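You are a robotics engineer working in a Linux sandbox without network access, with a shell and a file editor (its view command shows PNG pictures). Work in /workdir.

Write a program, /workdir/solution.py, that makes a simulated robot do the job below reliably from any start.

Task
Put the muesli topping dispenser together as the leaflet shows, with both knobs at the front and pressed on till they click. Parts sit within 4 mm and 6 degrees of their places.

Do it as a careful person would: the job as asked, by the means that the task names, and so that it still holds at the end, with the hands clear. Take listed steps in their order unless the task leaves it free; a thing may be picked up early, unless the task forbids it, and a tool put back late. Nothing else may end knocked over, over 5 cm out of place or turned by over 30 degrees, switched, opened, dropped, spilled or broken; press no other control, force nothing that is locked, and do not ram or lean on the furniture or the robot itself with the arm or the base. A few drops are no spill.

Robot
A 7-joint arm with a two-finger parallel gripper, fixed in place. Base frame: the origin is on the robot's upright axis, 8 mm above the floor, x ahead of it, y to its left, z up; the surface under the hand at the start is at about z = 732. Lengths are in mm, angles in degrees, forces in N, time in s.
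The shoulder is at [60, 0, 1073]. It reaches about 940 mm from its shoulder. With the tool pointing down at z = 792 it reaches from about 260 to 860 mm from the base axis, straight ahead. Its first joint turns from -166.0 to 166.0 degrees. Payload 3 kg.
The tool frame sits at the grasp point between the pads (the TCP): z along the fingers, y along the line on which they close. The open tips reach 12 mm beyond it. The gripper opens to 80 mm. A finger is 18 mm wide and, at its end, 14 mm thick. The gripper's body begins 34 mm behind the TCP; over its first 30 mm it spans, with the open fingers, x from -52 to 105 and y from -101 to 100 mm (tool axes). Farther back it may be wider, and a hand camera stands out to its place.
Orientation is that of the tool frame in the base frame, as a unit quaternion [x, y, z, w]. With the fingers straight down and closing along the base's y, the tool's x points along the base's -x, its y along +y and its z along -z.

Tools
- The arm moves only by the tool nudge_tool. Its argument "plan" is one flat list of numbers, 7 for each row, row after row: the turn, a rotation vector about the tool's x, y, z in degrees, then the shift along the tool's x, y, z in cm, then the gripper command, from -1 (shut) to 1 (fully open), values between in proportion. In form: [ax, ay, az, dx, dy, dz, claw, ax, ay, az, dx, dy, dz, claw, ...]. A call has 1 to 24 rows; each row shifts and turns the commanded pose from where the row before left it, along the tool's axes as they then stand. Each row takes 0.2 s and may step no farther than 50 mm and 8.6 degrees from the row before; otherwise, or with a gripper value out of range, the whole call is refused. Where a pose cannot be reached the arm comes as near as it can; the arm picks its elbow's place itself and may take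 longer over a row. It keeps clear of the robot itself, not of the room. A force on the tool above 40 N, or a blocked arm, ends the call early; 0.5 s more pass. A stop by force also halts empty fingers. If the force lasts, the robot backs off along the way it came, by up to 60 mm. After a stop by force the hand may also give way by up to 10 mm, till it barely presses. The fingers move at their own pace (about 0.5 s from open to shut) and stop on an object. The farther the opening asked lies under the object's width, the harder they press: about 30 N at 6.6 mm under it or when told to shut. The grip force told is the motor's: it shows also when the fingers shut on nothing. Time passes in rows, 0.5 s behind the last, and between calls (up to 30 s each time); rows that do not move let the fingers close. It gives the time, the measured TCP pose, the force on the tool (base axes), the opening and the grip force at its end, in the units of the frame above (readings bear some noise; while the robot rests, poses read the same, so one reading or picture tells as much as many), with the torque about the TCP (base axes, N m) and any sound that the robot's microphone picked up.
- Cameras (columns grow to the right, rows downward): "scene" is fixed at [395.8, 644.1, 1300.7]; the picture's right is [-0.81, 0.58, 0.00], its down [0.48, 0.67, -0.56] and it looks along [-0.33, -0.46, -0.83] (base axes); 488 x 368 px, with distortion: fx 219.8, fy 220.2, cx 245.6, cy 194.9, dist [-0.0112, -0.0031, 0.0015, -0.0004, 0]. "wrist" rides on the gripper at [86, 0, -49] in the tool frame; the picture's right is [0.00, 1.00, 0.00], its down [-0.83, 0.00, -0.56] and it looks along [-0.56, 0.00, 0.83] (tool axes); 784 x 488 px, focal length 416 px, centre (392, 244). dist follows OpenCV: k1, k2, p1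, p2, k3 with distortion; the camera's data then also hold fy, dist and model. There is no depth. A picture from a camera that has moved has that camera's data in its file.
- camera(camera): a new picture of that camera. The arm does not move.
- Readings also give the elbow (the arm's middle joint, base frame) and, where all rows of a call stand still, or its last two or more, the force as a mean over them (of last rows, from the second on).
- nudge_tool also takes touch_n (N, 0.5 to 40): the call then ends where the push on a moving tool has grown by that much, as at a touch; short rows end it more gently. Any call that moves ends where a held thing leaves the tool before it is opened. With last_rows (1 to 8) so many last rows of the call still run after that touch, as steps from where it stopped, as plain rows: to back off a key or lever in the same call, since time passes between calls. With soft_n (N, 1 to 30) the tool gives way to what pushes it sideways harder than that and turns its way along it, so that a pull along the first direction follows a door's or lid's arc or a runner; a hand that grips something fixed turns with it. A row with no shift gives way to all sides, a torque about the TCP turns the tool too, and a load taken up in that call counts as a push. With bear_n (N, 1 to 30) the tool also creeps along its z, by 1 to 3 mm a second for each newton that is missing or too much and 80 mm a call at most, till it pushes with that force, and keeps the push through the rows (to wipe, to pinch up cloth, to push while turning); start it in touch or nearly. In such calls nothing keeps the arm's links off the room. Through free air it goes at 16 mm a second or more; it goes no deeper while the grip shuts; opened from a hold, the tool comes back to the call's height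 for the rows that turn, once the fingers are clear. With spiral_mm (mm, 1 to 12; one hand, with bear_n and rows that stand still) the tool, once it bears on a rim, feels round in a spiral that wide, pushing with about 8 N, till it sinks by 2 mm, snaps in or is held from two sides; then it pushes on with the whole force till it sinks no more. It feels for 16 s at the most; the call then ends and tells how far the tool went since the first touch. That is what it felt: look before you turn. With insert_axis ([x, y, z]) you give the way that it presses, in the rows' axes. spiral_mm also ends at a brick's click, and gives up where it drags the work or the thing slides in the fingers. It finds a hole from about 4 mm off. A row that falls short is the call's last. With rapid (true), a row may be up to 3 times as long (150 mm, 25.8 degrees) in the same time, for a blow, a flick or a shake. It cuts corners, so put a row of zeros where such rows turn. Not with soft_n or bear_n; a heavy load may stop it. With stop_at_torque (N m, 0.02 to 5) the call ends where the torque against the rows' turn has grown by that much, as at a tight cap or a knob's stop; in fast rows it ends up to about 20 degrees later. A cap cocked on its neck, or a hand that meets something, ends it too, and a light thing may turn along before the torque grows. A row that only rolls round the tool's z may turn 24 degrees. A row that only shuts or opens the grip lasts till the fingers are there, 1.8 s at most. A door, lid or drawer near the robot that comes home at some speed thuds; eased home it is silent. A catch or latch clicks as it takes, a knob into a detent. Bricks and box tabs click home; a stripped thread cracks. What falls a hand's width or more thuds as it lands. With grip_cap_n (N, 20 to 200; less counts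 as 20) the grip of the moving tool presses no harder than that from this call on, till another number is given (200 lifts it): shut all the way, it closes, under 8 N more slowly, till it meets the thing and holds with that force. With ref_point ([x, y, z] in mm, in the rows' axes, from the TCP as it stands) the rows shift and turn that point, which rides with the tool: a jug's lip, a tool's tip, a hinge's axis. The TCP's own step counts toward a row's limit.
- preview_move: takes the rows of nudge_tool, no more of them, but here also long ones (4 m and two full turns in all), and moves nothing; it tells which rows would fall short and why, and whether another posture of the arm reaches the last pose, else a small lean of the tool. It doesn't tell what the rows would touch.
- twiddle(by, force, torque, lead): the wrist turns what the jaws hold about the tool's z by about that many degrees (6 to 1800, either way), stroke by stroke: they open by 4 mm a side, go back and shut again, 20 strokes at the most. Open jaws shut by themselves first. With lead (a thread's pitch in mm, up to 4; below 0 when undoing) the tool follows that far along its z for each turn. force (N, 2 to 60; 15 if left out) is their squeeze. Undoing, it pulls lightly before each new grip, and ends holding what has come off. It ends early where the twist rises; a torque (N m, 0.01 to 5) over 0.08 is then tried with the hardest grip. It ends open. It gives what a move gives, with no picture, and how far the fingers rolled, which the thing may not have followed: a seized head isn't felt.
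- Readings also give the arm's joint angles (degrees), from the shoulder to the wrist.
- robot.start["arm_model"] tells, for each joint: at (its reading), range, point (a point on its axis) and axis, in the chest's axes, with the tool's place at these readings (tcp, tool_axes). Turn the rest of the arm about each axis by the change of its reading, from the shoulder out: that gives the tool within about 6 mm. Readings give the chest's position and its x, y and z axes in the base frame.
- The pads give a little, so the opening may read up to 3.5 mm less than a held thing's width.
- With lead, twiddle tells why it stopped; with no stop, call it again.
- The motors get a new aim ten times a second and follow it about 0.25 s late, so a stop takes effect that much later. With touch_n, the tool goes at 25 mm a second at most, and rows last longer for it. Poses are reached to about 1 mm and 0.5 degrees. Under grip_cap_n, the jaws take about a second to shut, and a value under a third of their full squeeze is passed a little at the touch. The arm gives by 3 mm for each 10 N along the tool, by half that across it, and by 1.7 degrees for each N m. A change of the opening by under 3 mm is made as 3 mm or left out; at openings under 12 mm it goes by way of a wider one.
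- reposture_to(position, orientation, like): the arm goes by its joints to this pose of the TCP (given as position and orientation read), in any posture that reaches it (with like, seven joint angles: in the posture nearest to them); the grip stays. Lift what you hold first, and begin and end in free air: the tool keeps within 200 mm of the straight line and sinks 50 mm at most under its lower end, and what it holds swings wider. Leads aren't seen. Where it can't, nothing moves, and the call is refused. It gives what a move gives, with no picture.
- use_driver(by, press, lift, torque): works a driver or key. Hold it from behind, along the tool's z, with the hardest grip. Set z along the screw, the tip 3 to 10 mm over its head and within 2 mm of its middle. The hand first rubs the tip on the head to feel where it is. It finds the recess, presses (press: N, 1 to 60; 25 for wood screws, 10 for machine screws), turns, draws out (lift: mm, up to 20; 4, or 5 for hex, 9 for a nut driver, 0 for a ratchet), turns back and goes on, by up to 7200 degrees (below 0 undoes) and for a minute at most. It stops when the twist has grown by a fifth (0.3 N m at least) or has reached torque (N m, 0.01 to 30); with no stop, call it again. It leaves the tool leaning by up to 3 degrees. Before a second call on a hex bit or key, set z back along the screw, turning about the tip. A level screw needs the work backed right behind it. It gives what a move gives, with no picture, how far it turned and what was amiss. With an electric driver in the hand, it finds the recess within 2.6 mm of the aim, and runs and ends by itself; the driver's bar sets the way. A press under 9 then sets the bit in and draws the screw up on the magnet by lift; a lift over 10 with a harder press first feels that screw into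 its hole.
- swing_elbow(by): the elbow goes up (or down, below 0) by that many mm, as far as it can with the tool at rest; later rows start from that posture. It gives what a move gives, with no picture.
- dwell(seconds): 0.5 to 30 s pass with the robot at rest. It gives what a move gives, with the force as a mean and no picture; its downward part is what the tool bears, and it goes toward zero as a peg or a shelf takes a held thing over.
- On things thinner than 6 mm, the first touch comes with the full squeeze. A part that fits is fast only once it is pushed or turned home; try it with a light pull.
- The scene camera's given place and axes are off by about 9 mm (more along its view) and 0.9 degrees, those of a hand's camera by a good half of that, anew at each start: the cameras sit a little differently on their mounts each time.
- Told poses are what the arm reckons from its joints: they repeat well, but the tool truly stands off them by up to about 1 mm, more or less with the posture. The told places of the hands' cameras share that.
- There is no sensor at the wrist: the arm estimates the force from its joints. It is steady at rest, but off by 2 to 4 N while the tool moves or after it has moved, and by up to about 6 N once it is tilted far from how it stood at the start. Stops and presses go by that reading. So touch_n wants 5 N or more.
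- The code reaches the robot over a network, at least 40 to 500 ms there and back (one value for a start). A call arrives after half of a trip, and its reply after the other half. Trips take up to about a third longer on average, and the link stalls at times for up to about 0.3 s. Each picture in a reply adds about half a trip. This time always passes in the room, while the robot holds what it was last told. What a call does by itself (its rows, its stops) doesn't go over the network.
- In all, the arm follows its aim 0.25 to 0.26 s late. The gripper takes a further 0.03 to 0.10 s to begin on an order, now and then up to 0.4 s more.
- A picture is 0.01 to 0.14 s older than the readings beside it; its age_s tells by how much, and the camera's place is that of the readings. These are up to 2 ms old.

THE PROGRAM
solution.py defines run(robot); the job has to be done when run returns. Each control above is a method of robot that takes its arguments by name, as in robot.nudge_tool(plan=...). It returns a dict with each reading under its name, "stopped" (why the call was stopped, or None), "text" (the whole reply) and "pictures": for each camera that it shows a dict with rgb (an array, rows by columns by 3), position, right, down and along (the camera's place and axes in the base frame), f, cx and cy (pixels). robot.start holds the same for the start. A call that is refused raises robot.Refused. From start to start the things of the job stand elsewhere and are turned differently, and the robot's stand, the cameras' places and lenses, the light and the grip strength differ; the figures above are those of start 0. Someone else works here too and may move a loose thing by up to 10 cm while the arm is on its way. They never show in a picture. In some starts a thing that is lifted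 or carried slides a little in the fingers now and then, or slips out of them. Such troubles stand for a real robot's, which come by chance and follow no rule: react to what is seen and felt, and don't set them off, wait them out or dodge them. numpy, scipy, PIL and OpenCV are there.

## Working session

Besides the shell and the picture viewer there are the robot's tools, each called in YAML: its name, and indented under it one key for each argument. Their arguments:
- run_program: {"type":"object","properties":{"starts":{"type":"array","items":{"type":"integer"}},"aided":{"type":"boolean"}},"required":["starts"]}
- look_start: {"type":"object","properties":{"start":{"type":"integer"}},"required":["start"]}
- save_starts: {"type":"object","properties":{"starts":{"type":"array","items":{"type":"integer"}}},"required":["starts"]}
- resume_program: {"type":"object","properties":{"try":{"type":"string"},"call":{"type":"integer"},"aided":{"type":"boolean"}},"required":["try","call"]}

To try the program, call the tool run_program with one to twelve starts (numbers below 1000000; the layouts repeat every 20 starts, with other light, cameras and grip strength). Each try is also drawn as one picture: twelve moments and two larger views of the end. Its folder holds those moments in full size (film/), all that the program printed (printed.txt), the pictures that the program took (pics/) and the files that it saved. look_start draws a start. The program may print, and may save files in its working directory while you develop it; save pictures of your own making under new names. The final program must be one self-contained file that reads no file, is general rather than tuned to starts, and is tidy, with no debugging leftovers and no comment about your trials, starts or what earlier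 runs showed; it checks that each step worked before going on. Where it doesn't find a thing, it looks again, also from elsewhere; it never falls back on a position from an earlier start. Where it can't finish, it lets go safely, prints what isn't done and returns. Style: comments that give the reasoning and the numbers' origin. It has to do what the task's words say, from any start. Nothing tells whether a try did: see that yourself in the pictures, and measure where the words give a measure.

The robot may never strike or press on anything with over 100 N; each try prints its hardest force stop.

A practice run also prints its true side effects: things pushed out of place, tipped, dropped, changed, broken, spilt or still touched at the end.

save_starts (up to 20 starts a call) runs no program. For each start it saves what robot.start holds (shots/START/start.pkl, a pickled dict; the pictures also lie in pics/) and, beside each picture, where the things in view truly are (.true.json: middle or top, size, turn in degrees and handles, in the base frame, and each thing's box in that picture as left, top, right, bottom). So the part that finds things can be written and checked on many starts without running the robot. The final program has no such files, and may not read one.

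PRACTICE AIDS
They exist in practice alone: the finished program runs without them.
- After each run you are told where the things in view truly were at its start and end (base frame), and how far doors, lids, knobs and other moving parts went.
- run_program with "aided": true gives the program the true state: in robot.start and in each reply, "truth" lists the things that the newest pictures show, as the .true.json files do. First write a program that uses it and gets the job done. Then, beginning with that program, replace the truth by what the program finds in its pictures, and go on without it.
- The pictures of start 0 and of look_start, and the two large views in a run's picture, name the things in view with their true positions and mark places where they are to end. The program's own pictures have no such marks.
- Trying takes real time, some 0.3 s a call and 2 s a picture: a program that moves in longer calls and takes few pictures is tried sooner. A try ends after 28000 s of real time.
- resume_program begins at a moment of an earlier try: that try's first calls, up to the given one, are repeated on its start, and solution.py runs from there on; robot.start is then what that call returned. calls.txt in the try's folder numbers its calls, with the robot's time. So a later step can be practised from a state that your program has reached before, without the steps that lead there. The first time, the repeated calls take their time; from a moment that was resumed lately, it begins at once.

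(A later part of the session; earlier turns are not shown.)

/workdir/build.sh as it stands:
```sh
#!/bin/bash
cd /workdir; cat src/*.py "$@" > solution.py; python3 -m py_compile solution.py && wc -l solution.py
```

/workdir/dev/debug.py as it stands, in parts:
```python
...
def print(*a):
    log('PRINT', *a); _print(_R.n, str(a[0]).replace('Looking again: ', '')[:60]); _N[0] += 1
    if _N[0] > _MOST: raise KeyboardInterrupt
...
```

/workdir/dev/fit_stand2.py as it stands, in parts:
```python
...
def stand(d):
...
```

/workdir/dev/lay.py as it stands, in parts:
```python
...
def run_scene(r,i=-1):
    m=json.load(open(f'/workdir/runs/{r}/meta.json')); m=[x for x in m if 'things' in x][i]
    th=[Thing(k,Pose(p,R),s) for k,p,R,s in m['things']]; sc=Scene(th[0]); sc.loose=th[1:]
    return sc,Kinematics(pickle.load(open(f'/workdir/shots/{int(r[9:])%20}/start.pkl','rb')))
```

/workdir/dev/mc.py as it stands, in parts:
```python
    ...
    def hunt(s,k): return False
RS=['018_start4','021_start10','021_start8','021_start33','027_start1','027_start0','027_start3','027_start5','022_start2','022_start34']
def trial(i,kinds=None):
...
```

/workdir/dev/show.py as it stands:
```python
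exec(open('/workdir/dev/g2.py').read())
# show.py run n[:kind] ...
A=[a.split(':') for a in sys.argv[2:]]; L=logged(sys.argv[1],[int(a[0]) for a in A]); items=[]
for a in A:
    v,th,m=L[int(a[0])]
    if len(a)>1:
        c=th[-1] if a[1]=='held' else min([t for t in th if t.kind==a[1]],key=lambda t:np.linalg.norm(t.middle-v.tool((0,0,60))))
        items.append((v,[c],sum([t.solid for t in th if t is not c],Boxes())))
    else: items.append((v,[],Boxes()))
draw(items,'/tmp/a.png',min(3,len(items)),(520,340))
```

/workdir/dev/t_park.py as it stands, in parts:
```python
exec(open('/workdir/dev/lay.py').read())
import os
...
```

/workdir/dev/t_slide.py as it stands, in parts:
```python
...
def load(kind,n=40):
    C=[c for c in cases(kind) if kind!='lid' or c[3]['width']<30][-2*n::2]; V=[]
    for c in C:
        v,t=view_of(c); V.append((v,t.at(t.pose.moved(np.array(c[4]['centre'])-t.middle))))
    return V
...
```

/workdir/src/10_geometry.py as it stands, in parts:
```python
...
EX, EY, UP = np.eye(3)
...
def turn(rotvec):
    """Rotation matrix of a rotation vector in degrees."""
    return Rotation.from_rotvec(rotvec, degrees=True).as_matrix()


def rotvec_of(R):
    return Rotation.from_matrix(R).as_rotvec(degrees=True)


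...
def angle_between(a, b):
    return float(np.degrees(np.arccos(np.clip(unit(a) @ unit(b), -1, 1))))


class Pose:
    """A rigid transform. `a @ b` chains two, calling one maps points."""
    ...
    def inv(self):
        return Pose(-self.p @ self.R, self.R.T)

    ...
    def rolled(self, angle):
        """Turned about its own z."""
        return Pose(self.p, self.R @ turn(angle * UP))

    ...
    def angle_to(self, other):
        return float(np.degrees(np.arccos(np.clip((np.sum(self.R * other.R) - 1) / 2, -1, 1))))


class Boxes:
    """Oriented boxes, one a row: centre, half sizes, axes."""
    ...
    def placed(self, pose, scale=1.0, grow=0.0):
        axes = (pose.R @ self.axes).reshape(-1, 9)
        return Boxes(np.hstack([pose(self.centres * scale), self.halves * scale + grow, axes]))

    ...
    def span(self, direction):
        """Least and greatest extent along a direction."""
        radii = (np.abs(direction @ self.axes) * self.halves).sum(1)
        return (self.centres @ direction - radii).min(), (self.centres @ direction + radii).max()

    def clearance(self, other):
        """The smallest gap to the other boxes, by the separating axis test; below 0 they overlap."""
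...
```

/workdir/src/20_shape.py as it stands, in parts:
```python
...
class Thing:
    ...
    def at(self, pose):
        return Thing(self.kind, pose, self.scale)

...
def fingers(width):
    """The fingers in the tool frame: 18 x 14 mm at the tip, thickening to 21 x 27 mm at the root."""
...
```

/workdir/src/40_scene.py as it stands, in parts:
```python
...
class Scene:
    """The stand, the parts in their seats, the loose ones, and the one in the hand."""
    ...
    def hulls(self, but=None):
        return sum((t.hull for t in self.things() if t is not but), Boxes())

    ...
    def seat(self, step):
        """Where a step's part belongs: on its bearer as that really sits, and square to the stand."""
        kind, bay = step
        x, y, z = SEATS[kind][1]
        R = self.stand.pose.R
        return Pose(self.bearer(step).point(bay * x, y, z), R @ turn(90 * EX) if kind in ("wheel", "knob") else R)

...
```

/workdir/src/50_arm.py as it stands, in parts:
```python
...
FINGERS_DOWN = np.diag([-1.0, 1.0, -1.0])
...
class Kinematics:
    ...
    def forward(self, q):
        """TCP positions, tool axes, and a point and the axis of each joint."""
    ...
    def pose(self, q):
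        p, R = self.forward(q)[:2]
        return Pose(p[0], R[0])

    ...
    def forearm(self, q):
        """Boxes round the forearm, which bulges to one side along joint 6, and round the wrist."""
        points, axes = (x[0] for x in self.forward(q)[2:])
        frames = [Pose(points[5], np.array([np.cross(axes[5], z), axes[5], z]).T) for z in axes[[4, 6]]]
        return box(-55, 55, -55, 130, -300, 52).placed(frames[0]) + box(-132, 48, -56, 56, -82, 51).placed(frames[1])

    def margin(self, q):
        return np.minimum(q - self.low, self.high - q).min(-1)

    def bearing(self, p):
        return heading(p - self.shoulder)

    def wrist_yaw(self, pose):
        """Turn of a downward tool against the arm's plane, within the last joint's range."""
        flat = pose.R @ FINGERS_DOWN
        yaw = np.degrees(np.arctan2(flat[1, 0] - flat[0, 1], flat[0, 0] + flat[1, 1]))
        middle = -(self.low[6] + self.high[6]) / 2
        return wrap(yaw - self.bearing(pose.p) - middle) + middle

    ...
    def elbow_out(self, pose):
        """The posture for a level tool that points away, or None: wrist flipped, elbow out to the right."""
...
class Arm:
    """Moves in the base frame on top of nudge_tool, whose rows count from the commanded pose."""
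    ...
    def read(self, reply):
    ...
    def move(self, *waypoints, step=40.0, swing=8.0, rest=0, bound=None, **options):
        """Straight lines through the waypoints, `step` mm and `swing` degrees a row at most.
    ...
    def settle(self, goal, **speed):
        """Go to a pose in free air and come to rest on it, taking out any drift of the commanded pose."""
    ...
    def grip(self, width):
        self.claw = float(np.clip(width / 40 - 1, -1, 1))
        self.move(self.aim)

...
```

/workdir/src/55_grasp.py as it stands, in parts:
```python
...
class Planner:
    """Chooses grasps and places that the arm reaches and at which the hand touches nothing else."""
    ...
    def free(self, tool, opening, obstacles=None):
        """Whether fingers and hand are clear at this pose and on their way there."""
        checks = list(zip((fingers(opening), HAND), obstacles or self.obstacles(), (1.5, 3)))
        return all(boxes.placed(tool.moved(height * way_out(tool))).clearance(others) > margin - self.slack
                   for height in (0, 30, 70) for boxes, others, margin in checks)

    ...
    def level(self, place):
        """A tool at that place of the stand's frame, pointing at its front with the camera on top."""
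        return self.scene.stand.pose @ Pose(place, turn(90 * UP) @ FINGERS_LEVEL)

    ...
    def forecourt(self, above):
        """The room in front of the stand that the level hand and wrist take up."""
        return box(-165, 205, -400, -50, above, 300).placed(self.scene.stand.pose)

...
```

```bash
cd /workdir && awk '$1>=240 && $1<=262' runs/032_start7/log.txt | grep -v "True [cs]\|green" | cut -c1-330; sed -n 246,252p runs/032_start7/calls.txt; echo; awk '$1>=196 && $1<=229' runs/032_start33/log.txt | grep -v "True [cs]\|green" | cut -c1-200; sed -n 222,229p runs/032_start33/calls.txt; grep -h "held wheel" runs/032_start11/log.txt runs/032_start15/log.txt | cut -c1-120 | head -30; python3 dev/show.py 032_start7 244 247:knob 247
```

```text
240     follow True rest@[276.  -18.4  11.6] t0 y120 0.87/234 moved 0.6 err [-0.6  0.7 -1. ]
240   found loose knob@[249.7 -86.2  15. ] t2 y16 0.74/327 err [ 0.3  0.7 -0.7]
240   missing {} bare 642
240 PICK knob@[249.7 -86.2  15. ] t2 y16 cost 0.0 [ 0.  0. 18.] tilt 2 wy 2
245     follow True knob@[250.3 -85.6  14.1] t2 y16 0.51/108 moved 1.2 err [ 1.1  0.5 -1.6]
248     follow True knob@[250.  -86.1  15.3] t2 y16 0.58/108 moved 1.4 err [ 0.5  0.4 -0.3]
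249   feel short -0.03 [ 0.  -0.4 -0. ] F [ 0.3 -2.  -0.7]
250 STOP nudge_tool stopped in row 1: the force on the tool passed its limit at 118 N (the readings are from after the stop); the commanded pose is now the measured one [-1.   1.9  0.1]
250   forearm 73 planned 70 [-4.2  0.2  3.3 -0.1 -6.7  0.1  5. ]
251 INSTALL ('knob', 1)
260   reposture [-73.7  53.6  74.1 141.6 141.3  43.7 -28.9]
246 386.3 s nudge_tool
247 387.5 s dwell
248 387.7 s camera
249 390.7 s nudge_tool
250 391.8 s nudge_tool
251 393.3 s nudge_tool
252 395.8 s nudge_tool

196 PICK knob@[ 229.8 -123.    13.2] t0 y15 cost 0.7 [ 0.   0.  16.1] tilt 10 wy 109
205   reposture [-32.6  -6.4   0.8 145.4   0.4  41.  -27.3]
210     follow True knob@[ 229.5 -123.2   13.4] t0 y15 0.76/109 moved 0.4 err [-0.5 -0.2 -0.8]
213     follow True rest@[276.5 -24.8  10.2] t0 y85 0.80/32 moved 1.5 err [ 0.5  0.5 -0.9]
213     follow True knob@[ 229.8 -123.2   14. ] t0 y15 0.69/109 moved 0.7 err [-0.5 -0.5 -0.2]
214   feel short -0.41 [ 0.  -0.2 -0.4] F [ 1.3 -1.8 -1.3]
215   forearm 75 planned 84 [ 21.2  -0.2 -16.7  -2.2  21.6   4.4 -15.7]
216 INSTALL ('knob', -1)
223   reposture [-143.9   71.5   81.3  154.8  127.    24.6  -34.1]
227     held knob [-0.3  0.1  0.2] [-0. -0.  0.] 0.65/66 w 27.40 err [ 0.4 -0.2  0.1]
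228 STOP nudge_tool stopped in row 4: the held thing left the tool; the commanded pose is now the measured one [-2.1 -2.6  1.8]
228 PRINT Looking again: stopped in row 4: the held thing left the tool; the commanded pose is now the measured one.
229 HEARD thud
229 PRINT Looking again: the knob has slipped out.
222 364.7 s reposture_to
223 366.2 s reposture_to
224 369.3 s nudge_tool
225 370.8 s nudge_tool
226 372.0 s dwell
227 372.2 s camera
228 374.3 s nudge_tool
229 376.1 s dwell
131     held wheel [ 0.2  0.  -1.1] [-0.1 -2.   1. ] 0.83/98 w 7.00 err [ 0.2 -0.1  0.2]
135     held wheel [ 0.2  0.  -1.2] [-0.2 -2.   1. ] 0.81/98 w 7.00 err [ 0.2 -0.2  0.3]
147     held wheel [ 0.3  0.  -0.6] [-0.1 -4.3  2.1] 0.81/98 w 7.00 err [ 0.3  0.  -0.1]
187     held wheel [ 0.8 -0.3  0.6] [ 0.1 -0.2  0.3] 0.86/103 w 7.00 err [-0.   0.9  0.7]
191     held wheel [ 0.3 -0.3  0.9] [ 0.1 -2.3 -0.5] 0.84/102 w 7.00 err [-0.1  0.9  0.3]
195     held wheel [ 0.4 -0.4  0.9] [ 0.1 -2.6 -0.5] 0.84/102 w 7.00 err [-0.   0.9  0.2]
209     held wheel [ 0.2 -0.1  1.1] [ 0.  -2.9 -1.8] 0.83/103 w 7.00 err [ 0.1  0.  -0.1]
249     held wheel [ 0.4 -0.3  2.1] [ 0.2 -3.  -2.1] 0.82/104 w 7.00 err [-0.8  0.   0.4]
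253     held wheel [ 0.3 -0.3  2.1] [ 0.2 -3.  -2.1] 0.82/104 w 7.00 err [-0.8  0.1  0.3]
265     held wheel [ 0.1 -0.2  2.3] [ 0.1 -2.9 -3.2] 0.80/104 w 7.00 err [-0.3  0.5  0.1]
305     held wheel [ 0.6 -0.3 -0.3] [ 0.1 -1.6 -0.6] 0.86/101 w 7.00 err [-0.2  0.   0.7]
309     held wheel [ 0.6 -0.3 -0.3] [ 0.2 -1.6 -0.5] 0.86/101 w 7.00 err [-0.3  0.   0.6]
321     held wheel [ 0.1 -0.2  3.2] [-0.1 -0.7 -3.1] 0.81/108 w 7.00 err [ 0.2  0.3 -0.2]
363     held wheel [-0.4 -0.3 -0.4] [ 0.3 -0.4  0.4] 0.82/100 w 7.00 err [-0.2  0.1  0. ]
367     held wheel [-0.2 -0.3 -0.4] [ 0.2 -0.5  0.4] 0.85/100 w 7.00 err [-0.4  0.7  0.9]
407     held wheel [-0.4  0.   0.2] [-0.1  0.2 -0.1] 0.79/102 w 6.80 err [-0.3  0.4 -0.1]
411     held wheel [-0.2 -0.   0.3] [-0.1  0.3  0.1] 0.80/102 w 7.00 err [-0.2  0.3 -0.2]
114     held wheel [ 1.4 -0.1  5.8] [ 0.1 -3.6  2.9] 0.74/120 w 7.30 err [-1.5 -0.1  1.2]
118     held wheel [ 1.3 -0.1  5.9] [ 0.1 -3.6  3. ] 0.74/121 w 7.30 err [-1.4 -0.1  1.1]
129     held wheel [ 0.8 -0.   6.6] [-0.  -7.1  3.1] 0.81/116 w 7.30 err [-0.2 -0.4  0.4]
160     held wheel [ 1.3 -0.1  6.1] [ -0.2 -16.1  -1.9] 0.55/6 w 7.30 err [-0.1 -1.   4.9]
165     held wheel [-3.7 -0.4 10.4] [  0.2 -14.3   0.9] 0.35/7 w 7.30 err [ 1.3 -3.  -5.1]
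205     held wheel [ 0.1 -0.1  5.7] [0.3 0.  4. ] 0.81/119 w 7.30 err [-0.9  0.4  0.6]
208     held wheel [ 0.  -0.1  5.8] [0.3 0.  4. ] 0.80/119 w 7.30 err [-0.8 -0.3  0.6]
244     held wheel [ 0.2 -0.3 -0.4] [ 0.3 -0.1  0.9] 0.79/102 w 7.60 err [-0.3  0.3  0.2]
247     held wheel [ 0.2 -0.3 -0.3] [ 0.3 -0.2  0.9] 0.80/102 w 7.60 err [-0.4  0.1  0.8]Traceback (most recent call last):
  File "/workdir/dev/show.py", line 5, in <module>
    v,th,m=L[int(a[0])]
           ~^^^^^^^^^^^
KeyError: 244
```

View /tmp/a.png

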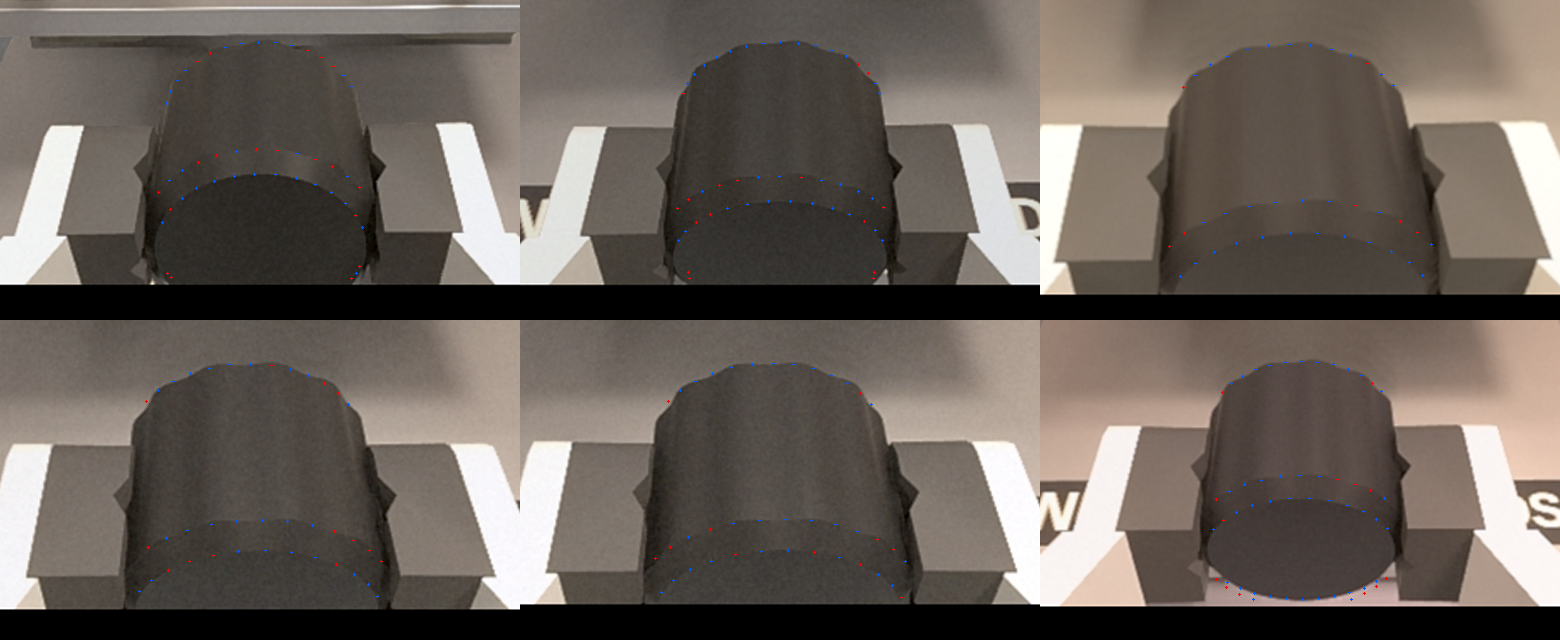

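```bash
cd /workdir && cat dev/lay.py | cut -c1-250; python3 dev/show.py 032_start7 240:knob 245 248; cat > solution.py <<'E'
def show(r):
    print(r["stopped"], r["position"], r["wrist_force"], r["width"], r["gripper_force"], r.get("heard"))
def run(robot):
    show(robot.start)
    show(robot.nudge_tool(plan=[0,0,0,0,0,0,-1]))
    show(robot.dwell(seconds=0.5))
    robot.camera(camera="wrist")
E
```

```text
exec(open('/workdir/dev/g2.py').read())
for f in ('40_scene','50_arm','55_grasp'): exec(compile(open(f'/workdir/src/{f}.py').read(),f'/workdir/src/{f}.py','exec'))
import pickle
def truths(n):
    T=[]
    for f in sorted(glob.glob(f'/workdir/shots/{n}/pics/*.true.json')):
        for t in json.load(open(f))['things']:
            if 'centre' in t and not any(t['centre']==u['centre'] for u in T): T.append(t)
    return T
def layout(n):
    T=truths(n); s=[t for t in T if 'dispenser stand' in t['name']][0]['size'][0]/200
    th=[Thing(KIND[t['name']],Pose((*t['centre'][:2],t['foot_top_z'][0])).rolled(t['yaw']),s) for t in T if t['name'] in KIND]
    st=[t for t in th if t.kind=='stand'][0]; kin=Kinematics(pickle.load(open(f'/workdir/shots/{n}/start.pkl','rb')))
    if st.pose.R[:,1]@(st.pose.p-kin.shoulder)<0: st.pose=st.pose.rolled(180)
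    sc=Scene(st); sc.loose=[t for t in th if t.kind!='stand']
    return sc,kin,T
def run_scene(r,i=-1):
    m=json.load(open(f'/workdir/runs/{r}/meta.json')); m=[x for x in m if 'things' in x][i]
    th=[Thing(k,Pose(p,R),s) for k,p,R,s in m['things']]; sc=Scene(th[0]); sc.loose=th[1:]
    return sc,Kinematics(pickle.load(open(f'/workdir/shots/{int(r[9:])%20}/start.pkl','rb')))
```

View /tmp/a.png

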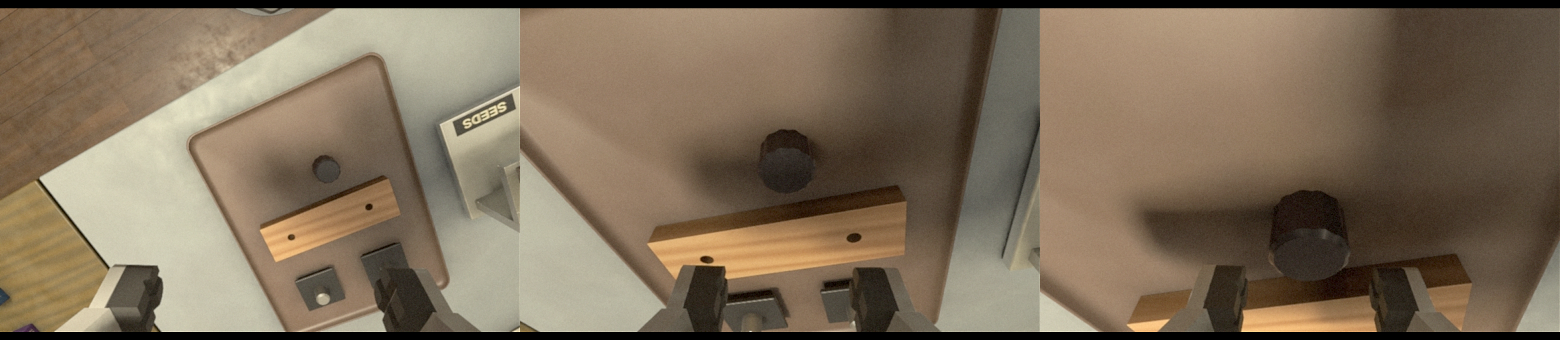

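resume_program:
  try: "032_start7"
  call: 249

```text
start 7: the program ran to its end; ended at 393 s after 3 calls; force stops 1, the hardest at 118 N; side effects: md knob1 is still touched; picture: runs/033_start7/film.png
truly, at the start (base frame, mm): cream chute middle [230.0, 633.0, 773.0], turned -53.0 degrees; green paddle wheel middle [617.0, 187.0, 784.0], turned -60.0 degrees; clear hopper middle [329.0, 691.0, 796.0], turned 79.0 degrees; hopper lid middle [708.0, 233.0, 751.0], turned -60.0 degrees; cream chute middle [296.0, 545.0, 773.0], turned -53.0 degrees; green paddle wheel middle [585.0, 113.0, 778.0], turned -79.0 degrees; clear hopper middle [369.0, 592.0, 796.0], turned -85.0 degrees; hopper lid middle [757.0, 146.0, 751.0], turned -60.0 degrees; black knob middle [531.0, 133.0, 747.0], turned 120.0 degrees; black knob middle [580.0, 46.0, 747.0], turned 120.0 degrees; chute tray middle [314.0, 628.0, 737.0], turned -53.0 degrees
truly, at the end (base frame, mm): cream chute middle [483.0, 430.0, 829.0], turned -57.0 degrees; green paddle wheel middle [536.0, 334.0, 837.0], turned 123.0 degrees; clear hopper middle [329.0, 691.0, 796.0], turned 79.0 degrees; hopper lid middle [708.0, 233.0, 751.0], turned -60.0 degrees; cream chute middle [543.0, 338.0, 829.0], turned -57.0 degrees; green paddle wheel middle [475.0, 424.0, 837.0], turned 124.0 degrees; clear hopper middle [369.0, 592.0, 796.0], turned -85.0 degrees; hopper lid middle [757.0, 146.0, 751.0], turned -60.0 degrees; black knob middle [443.0, 402.0, 837.0], turned -56.0 degrees; black knob middle [573.0, 124.0, 748.0], turned 119.0 degrees; wheel rest middle [644.0, 140.0, 744.0], turned -60.0 degrees; wheel tray middle [645.0, 140.0, 737.0], turned -60.0 degrees; dispenser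 stand middle [508.0, 381.0, 773.0], turned -57.0 degrees
None [572.2, 123.7, 752.8] [0.3, -0.4, -0.7] 45.9 0.0 None
stopped in row 1: the force on the tool passed its limit at 118 N (the readings are from after the stop); the commanded pose is now the measured one [572.2, 124.1, 754.5] [-1.0, 1.9, 0.1] 30.4 27.5 None
None [572.2, 123.9, 753.6] [-0.9, 1.0, -0.1] 30.4 26.9 None
```

```bash
cd /workdir && cat > dev/exp3.py <<'E'


def run(robot):
    arm = Arm(robot); arm.claw = 45.9 / 40 - 1; g0 = arm.pose
    print('lean', np.round(rotvec_of((turn((arm.kin.bearing(g0.p) + arm.kin.wrist_yaw(g0)) * UP) @ FINGERS_DOWN).T @ g0.R), 1))
    up = Pose(g0.p, turn((arm.kin.bearing(g0.p) + arm.kin.wrist_yaw(g0)) * UP) @ FINGERS_DOWN)
    def close(mode):
        t0 = robot.dwell(seconds=0.5)['t']; z = arm.pose.p[2]
        row = lambda w: [0] * 6 + [w / 40 - 1]
        if mode == 'cap': r = robot.nudge_tool(plan=row(0), grip_cap_n=60)
        if mode == 'steps': r = robot.nudge_tool(plan=sum([row(w) for w in (37, 34, 31, 28, 25, 0)], []), grip_cap_n=200)
        if mode == 'plain': r = robot.nudge_tool(plan=row(0), grip_cap_n=200)
        s = '%s %s dz%.1f w%.1f g%.0f t%.1f' % (mode, (r['stopped'] or '')[60:66], r['position'][2] - z, r['width'], r['gripper_force'], r['t'] - t0)
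        arm.read(r); arm.aim = arm.pose if r['stopped'] else arm.aim; arm.grip(45.9)
        return s
    for name, g, modes in [('same', g0, ('cap', 'steps'))] + [(a, up @ Pose(R=turn(a)), ('cap', 'steps', 'plain')) for a in ((0,0,0), (0,2,0), (1,0,0), (-1,0,0), (2,0,0), (-2,0,0))] + [(a, up @ Pose(R=turn(a)), ('cap', 'steps')) for a in ((4,0,0), (-4,0,0))]:
        out = []
        for m in modes: arm.settle(g); out.append(close(m))
        print(name, ' | '.join(out))
E
./build.sh dev/exp3.py
```

```text
1749 solution.py
```

resume_program:
  try: "032_start7"
  call: 249

```text
start 7: the program ran to its end; ended at 518 s after 96 calls; force stops 0; side effects: none; picture: runs/034_start7/film.png
truly, at the start (base frame, mm): cream chute middle [230.0, 633.0, 773.0], turned -53.0 degrees; green paddle wheel middle [617.0, 187.0, 784.0], turned -60.0 degrees; clear hopper middle [329.0, 691.0, 796.0], turned 79.0 degrees; hopper lid middle [708.0, 233.0, 751.0], turned -60.0 degrees; cream chute middle [296.0, 545.0, 773.0], turned -53.0 degrees; green paddle wheel middle [585.0, 113.0, 778.0], turned -79.0 degrees; clear hopper middle [369.0, 592.0, 796.0], turned -85.0 degrees; hopper lid middle [757.0, 146.0, 751.0], turned -60.0 degrees; black knob middle [531.0, 133.0, 747.0], turned 120.0 degrees; black knob middle [580.0, 46.0, 747.0], turned 120.0 degrees; chute tray middle [314.0, 628.0, 737.0], turned -53.0 degrees
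truly, at the end (base frame, mm): cream chute middle [483.0, 430.0, 829.0], turned -57.0 degrees; green paddle wheel middle [536.0, 334.0, 837.0], turned 123.0 degrees; clear hopper middle [329.0, 691.0, 796.0], turned 79.0 degrees; hopper lid middle [708.0, 233.0, 751.0], turned -60.0 degrees; cream chute middle [543.0, 338.0, 829.0], turned -57.0 degrees; green paddle wheel middle [475.0, 424.0, 837.0], turned 124.0 degrees; clear hopper middle [369.0, 592.0, 796.0], turned -85.0 degrees; hopper lid middle [757.0, 146.0, 751.0], turned -60.0 degrees; black knob middle [443.0, 402.0, 837.0], turned -56.0 degrees; black knob middle [572.0, 125.0, 747.0], turned 123.0 degrees; wheel rest middle [644.0, 139.0, 744.0], turned -60.0 degrees; wheel tray middle [644.0, 139.0, 737.0], turned -60.0 degrees; dispenser stand middle [508.0, 381.0, 773.0], turned -57.0 degrees
lean [-0.4 -2.4 -0. ]
same cap  dz0.0 w30.9 g27 t1.1 | steps  dz0.0 w30.8 g27 t2.3
(0, 0, 0) cap  dz0.0 w30.8 g27 t1.5 | steps  dz0.0 w30.8 g27 t2.1 | plain  dz0.0 w30.8 g27 t1.1
(0, 2, 0) cap  dz0.0 w30.8 g27 t1.1 | steps  dz0.0 w30.7 g27 t2.1 | plain  dz-0.1 w30.7 g28 t1.0
(1, 0, 0) cap  dz-0.2 w30.7 g26 t1.5 | steps  dz0.1 w30.6 g26 t2.1 | plain  dz-0.1 w30.6 g27 t1.1
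(-1, 0, 0) cap  dz0.0 w30.6 g27 t1.1 | steps  dz0.6 w30.6 g28 t2.3 | plain  dz0.0 w30.2 g27 t1.0
(2, 0, 0) cap  dz-0.2 w30.2 g28 t1.1 | steps  dz0.1 w30.2 g27 t2.0 | plain  dz0.0 w30.2 g27 t1.5
(-2, 0, 0) cap  dz0.0 w30.2 g27 t1.6 | steps  dz0.1 w30.2 g26 t2.1 | plain  dz-0.1 w30.2 g27 t1.6
(4, 0, 0) cap  dz0.4 w30.3 g27 t1.5 | steps  dz0.6 w30.2 g27 t2.0
(-4, 0, 0) cap  dz0.1 w30.4 g27 t1.6 | steps  dz0.5 w30.2 g27 t2.1
```

```bash
cd /workdir && cat > dev/exp3.py <<'E'


def run(robot):
    arm = Arm(robot); arm.claw = 45.9 / 40 - 1; g0 = arm.pose; rng = np.random.default_rng(0)
    up = Pose(g0.p, turn((arm.kin.bearing(g0.p) + arm.kin.wrist_yaw(g0)) * UP) @ FINGERS_DOWN); out = {200: [], 60: []}
    for i in range(120):
        cap = (200, 60)[i % 2]
        arm.move(up @ Pose(rng.normal(0, 1, 3) * (.5, 1.2, .7), turn(rng.normal(0, 1, 3) * (1.5, 2.5, 6))), rest=2)
        z = arm.pose.p[2]; r = robot.nudge_tool(plan=[0] * 6 + [-1], grip_cap_n=cap); dz = r['position'][2] - z
        if r['stopped'] or abs(dz) > .7: out[cap].append('%d:%s dz%.1f' % (i, (r['stopped'] or '')[60:66], dz))
        arm.read(r); arm.aim = arm.pose if r['stopped'] else arm.aim; arm.grip(45.9)
    print(out)
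E
./build.sh dev/exp3.py
```

```text
1742 solution.py
```

resume_program:
  try: "032_start7"
  call: 249

```text
start 7: the program ran to its end; ended at 838 s after 360 calls; force stops 0; side effects: none; picture: runs/035_start7/film.png
truly, at the start (base frame, mm): cream chute middle [230.0, 633.0, 773.0], turned -53.0 degrees; green paddle wheel middle [617.0, 187.0, 784.0], turned -60.0 degrees; clear hopper middle [329.0, 691.0, 796.0], turned 79.0 degrees; hopper lid middle [708.0, 233.0, 751.0], turned -60.0 degrees; cream chute middle [296.0, 545.0, 773.0], turned -53.0 degrees; green paddle wheel middle [585.0, 113.0, 778.0], turned -79.0 degrees; clear hopper middle [369.0, 592.0, 796.0], turned -85.0 degrees; hopper lid middle [757.0, 146.0, 751.0], turned -60.0 degrees; black knob middle [531.0, 133.0, 747.0], turned 120.0 degrees; black knob middle [580.0, 46.0, 747.0], turned 120.0 degrees; chute tray middle [314.0, 628.0, 737.0], turned -53.0 degrees
truly, at the end (base frame, mm): cream chute middle [483.0, 430.0, 829.0], turned -57.0 degrees; green paddle wheel middle [536.0, 334.0, 837.0], turned 123.0 degrees; clear hopper middle [329.0, 691.0, 796.0], turned 79.0 degrees; hopper lid middle [708.0, 233.0, 751.0], turned -60.0 degrees; cream chute middle [543.0, 338.0, 829.0], turned -57.0 degrees; green paddle wheel middle [475.0, 424.0, 837.0], turned 124.0 degrees; clear hopper middle [369.0, 592.0, 796.0], turned -85.0 degrees; hopper lid middle [758.0, 146.0, 751.0], turned -60.0 degrees; black knob middle [443.0, 402.0, 837.0], turned -56.0 degrees; black knob middle [570.0, 122.0, 747.0], turned 122.0 degrees; wheel rest middle [645.0, 139.0, 744.0], turned -60.0 degrees; wheel tray middle [646.0, 139.0, 737.0], turned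 -60.0 degrees; dispenser stand middle [508.0, 381.0, 773.0], turned -57.0 degrees
{200: ['108: dz0.9'], 60: ['15: dz0.7']}
```

```bash
cd /workdir && grep -h "STOP" runs/02[79]*/log.txt runs/032*/log.txt | sed 's/^ *[0-9]* //; s/[0-9]\+/N/g; s/\[.*//' | sort | uniq -c; cat > solution.py <<'E'
def run(robot):
    for l in robot.start["text"].split("\n"):
        if l.startswith(("position","orientation","joint","out of")) or "reach" in l: print(l[:600])
E
awk '$1>=107 && $1<=125' runs/032_start8/log.txt | grep "repos\|level\|REACH"; sed -n 108,125p runs/032_start8/calls.txt | tr '\n' ';'
```

```text
      7 STOP REACH n: row N 
      2 STOP REACH n: row N (row N: joint N at its end (N is at the shoulder); short by N.N mm and N.N degrees) 
     22 STOP nudge_tool stopped in row N: the force on the tool changed by as much as was asked; the commanded pose now lies on the row's line, as far along as the tool got 
      1 STOP nudge_tool stopped in row N: the force on the tool passed its limit at N N (the readings are from after the stop); the commanded pose is now the measured one 
      7 STOP nudge_tool stopped in row N: the held thing left the tool; the commanded pose is now the measured one 
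114   reposture [-59.6  54.4  73.  131.3 148.9  41.4 -31.4]
120 STOP REACH n: row 1 [-29.   85.1  70.  134.  163.4  71.4 -55.4] [475.6 471.1 911.3]
124   level [-25.7  87.4  63.2 129.6 156.8  72.6 -50.9] margin 7 alpha 23 clr -7
108 151.6 s nudge_tool;109 152.9 s nudge_tool;110 154.4 s reposture_to;111 155.8 s reposture_to;112 157.3 s reposture_to;113 158.7 s reposture_to;114 160.2 s reposture_to;115 163.0 s nudge_tool;116 164.3 s nudge_tool;117 165.4 s dwell;118 165.4 s camera;119 168.0 s nudge_tool;120 168.8 s swing_elbow;121 169.9 s dwell;122 169.9 s camera;123 171.9 s nudge_tool;124 176.0 s nudge_tool;125 176.8 s nudge_tool;
```

resume_program:
  try: "032_start8"
  call: 120

```text
start 8: the program ran to its end; ended at 169 s after 0 calls; force stops 0; side effects: md wheel0 is still touched; picture: runs/036_start8/film.png
truly, at the start (base frame, mm): cream chute middle [296.0, 667.0, 788.0], turned -72.0 degrees; green paddle wheel middle [653.0, 259.0, 798.0], turned -50.0 degrees; clear hopper middle [335.0, 748.0, 809.0], turned -142.0 degrees; hopper lid middle [721.0, 317.0, 766.0], turned -50.0 degrees; cream chute middle [360.0, 600.0, 788.0], turned -57.0 degrees; green paddle wheel middle [722.0, 177.0, 798.0], turned -50.0 degrees; clear hopper middle [409.0, 672.0, 809.0], turned -110.0 degrees; hopper lid middle [790.0, 235.0, 766.0], turned -50.0 degrees; black knob middle [585.0, 201.0, 762.0], turned 130.0 degrees; black knob middle [654.0, 119.0, 762.0], turned 130.0 degrees; dispenser stand middle [541.0, 450.0, 787.0], turned -55.0 degrees; wheel rest middle [687.0, 218.0, 759.0], turned -50.0 degrees
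truly, at the end (base frame, mm): cream chute middle [514.0, 497.0, 842.0], turned -55.0 degrees; green paddle wheel middle [506.0, 493.0, 911.0], turned 125.0 degrees; clear hopper middle [335.0, 748.0, 809.0], turned -142.0 degrees; hopper lid middle [721.0, 317.0, 766.0], turned -50.0 degrees; cream chute middle [577.0, 410.0, 842.0], turned -55.0 degrees; green paddle wheel middle [722.0, 177.0, 798.0], turned -50.0 degrees; clear hopper middle [409.0, 672.0, 809.0], turned -110.0 degrees; hopper lid middle [790.0, 235.0, 766.0], turned -50.0 degrees; black knob middle [585.0, 201.0, 762.0], turned 130.0 degrees; black knob middle [654.0, 119.0, 762.0], turned 130.0 degrees; dispenser stand middle [541.0, 450.0, 787.0], turned -55.0 degrees; chute tray middle [375.0, 680.0, 752.0], turned -57.0 degrees; wheel rest middle [687.0, 218.0, 759.0], turned -50.0 degrees; wheel tray middle [687.0, 218.0, 752.0], turned -50.0 degrees; topping dispenser leaflet middle [844.0, 638.0, 872.0], turned -51.0 degrees
position: [475.7, 471.0, 911.3]
orientation: [0.698, 0.119, 0.637, -0.305]
joint angles: [-29.0, 85.1, 70.0, 134.0, 163.4, 71.4, -55.4]
out of reach, approached as far as the arm can: row 1
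```

```bash
cd /workdir && cat > /tmp/p1.py <<'E'
exec(open('/workdir/dev/lay.py').read())
for r in ('032_start33','032_start6','027_start0','032_start8','032_start11','032_start15'):
    sc,kin=run_scene(r,8); P=Planner(kin,sc); print(r,'shoulder',sc.stand.pose.inv()(kin.shoulder).round())
    for x in (-52,52):
      row=[]
      for pitch in (-5,0,8,15,22,30):
        T=P.level((x,-38,100))@Pose(R=turn(-pitch*EY)); q=kin.elbow_out(T)
        if q is None: row.append('%d: -'%pitch); continue
        A=kin.forward(q)[3][0]; row.append('%d(%.1f): m%.0f j%d a%.0f c%.0f'%(pitch,T.R[2,2],kin.margin(q),np.minimum(q-kin.low,kin.high-q).argmin()+1,angle_between(A[5],-UP),kin.forearm(q).span(UP)[0]-sc.table))
      print('  ',' | '.join(row))
print(kin.low,kin.high)
E
OMP_NUM_THREADS=1 python3 /tmp/p1.py
```

```text
032_start33 shoulder [  47. -456.  339.]
   -5(0.1): m16 j2 a24 c-28 | 0(0.0): m15 j4 a21 c-12 | 8(-0.1): m13 j4 a19 c11 | 15(-0.3): m8 j5 a17 c19 | 22: - | 30: -
   -5(0.1): m17 j2 a30 c-24 | 0(0.0): m16 j4 a26 c-11 | 8(-0.1): m15 j4 a22 c15 | 15(-0.3): m11 j5 a17 c22 | 22: - | 30: -
032_start6 shoulder [ -61. -563.  325.]
   -5(0.1): m25 j2 a38 c-11 | 0(0.0): m20 j5 a33 c-1 | 8(-0.1): m10 j2 a17 c9 | 15: - | 22: - | 30: -
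   -5(0.1): m32 j5 a52 c6 | 0(0.0): m27 j5 a46 c18 | 8(-0.1): m17 j5 a42 c41 | 15(-0.3): m8 j5 a57 c75 | 22: - | 30: -
027_start0 shoulder [  61. -567.  341.]
   -5(0.1): m18 j5 a30 c-19 | 0(0.0): m14 j5 a25 c-7 | 8(-0.1): m7 j2 a16 c7 | 15: - | 22: - | 30: -
   -5(0.1): m24 j5 a39 c-9 | 0(0.0): m20 j5 a32 c-1 | 8(-0.1): m11 j5 a20 c12 | 15: - | 22: - | 30: -
032_start8 shoulder [  90. -653.  327.]
   -5(0.1): m13 j2 a28 c-25 | 0(0.0): m9 j2 a21 c-13 | 8: - | 15: - | 22: - | 30: -
   -5(0.1): m18 j2 a35 c-17 | 0(0.0): m13 j2 a27 c-9 | 8(-0.1): m4 j5 a15 c8 | 15: - | 22: - | 30: -
032_start11 shoulder [ 120. -650.  325.]
   -5(0.1): m11 j2 a26 c-27 | 0(0.0): m7 j5 a20 c-14 | 8: - | 15: - | 22: - | 30: -
   -5(0.1): m16 j5 a32 c-21 | 0(0.0): m11 j2 a25 c-11 | 8(-0.1): m3 j5 a14 c7 | 15: - | 22: - | 30: -
032_start15 shoulder [ -60. -653.  328.]
   -5(0.1): m20 j5 a39 c-11 | 0(0.0): m15 j2 a31 c-4 | 8(-0.1): m5 j5 a17 c9 | 15: - | 22: - | 30: -
   -5(0.1): m27 j5 a52 c6 | 0(0.0): m22 j5 a44 c16 | 8(-0.1): m11 j5 a42 c39 | 15(-0.3): m3 j5 a56 c74 | 22: - | 30: -
[-164.  -99. -164.    6. -164.  -33. -209.] [164.  99. 164. 174. 164. 179. 119.]
```

```bash
cd /workdir && cat > /tmp/p2.py <<'E'
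exec(open('/workdir/dev/lay.py').read())
for r,n in (('032_start11',131),('032_start11',191),('032_start11',305),('032_start15',114)):
    x=[x for x in json.load(open(f'runs/{r}/meta.json')) if x['n']==n][0]; _,kin=run_scene(r)
    th=[Thing(k,Pose(p,R),s) for k,p,R,s in x['things']]; sc=Scene(th[0]); sc.seated={('chute',1):th[1],('chute',-1):th[2]}; sc.loose=th[3:-1]; sc.held=th[-1].at(Pose(x['p'],x['R']).inv()@th[-1].pose); P=Planner(kin,sc)
    for a in range(0,360,60):
        T=sc.seat(('wheel',-1)).rolled(a)@sc.held.pose.inv()
        if T.angle_to(P.level((0,0,0)))<35: q=kin.elbow_out(T); print(r,n,'%.1f'%T.angle_to(P.level((0,0,0))),P.free(T,22),T.R[2,2].round(2),q,q is not None and kin.margin(q), sum((t.hull for t in sc.loose),Boxes()).clearance(P.forecourt(40)), fingers(22).placed(T).clearance(sc.hulls()))
E
OMP_NUM_THREADS=1 python3 /tmp/p2.py
```

```text
032_start11 131 14.1 False 0.03 [ -0.98  90.24  62.7  127.88 154.81  76.57 -53.82] 8.756491244733837 32.273921229760674 2.1713588173374987
032_start11 191 14.6 False 0.04 [ -0.92  89.35  62.39 128.09 154.5   76.13 -81.33] 9.502542012643971 31.98594455693612 4.019477312467728
032_start11 305 14.5 False 0.03 [ -0.89  89.27  62.62 128.02 155.41  75.91 -81.56] 8.593539046737135 31.84221036182433 2.9838674728155112
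032_start15 114 12.6 False 0.06 [-43.64  79.42  59.77 130.94 145.91  62.78 -41.85] 18.09180210214933 13.256897664841745 7.589252341094452
```

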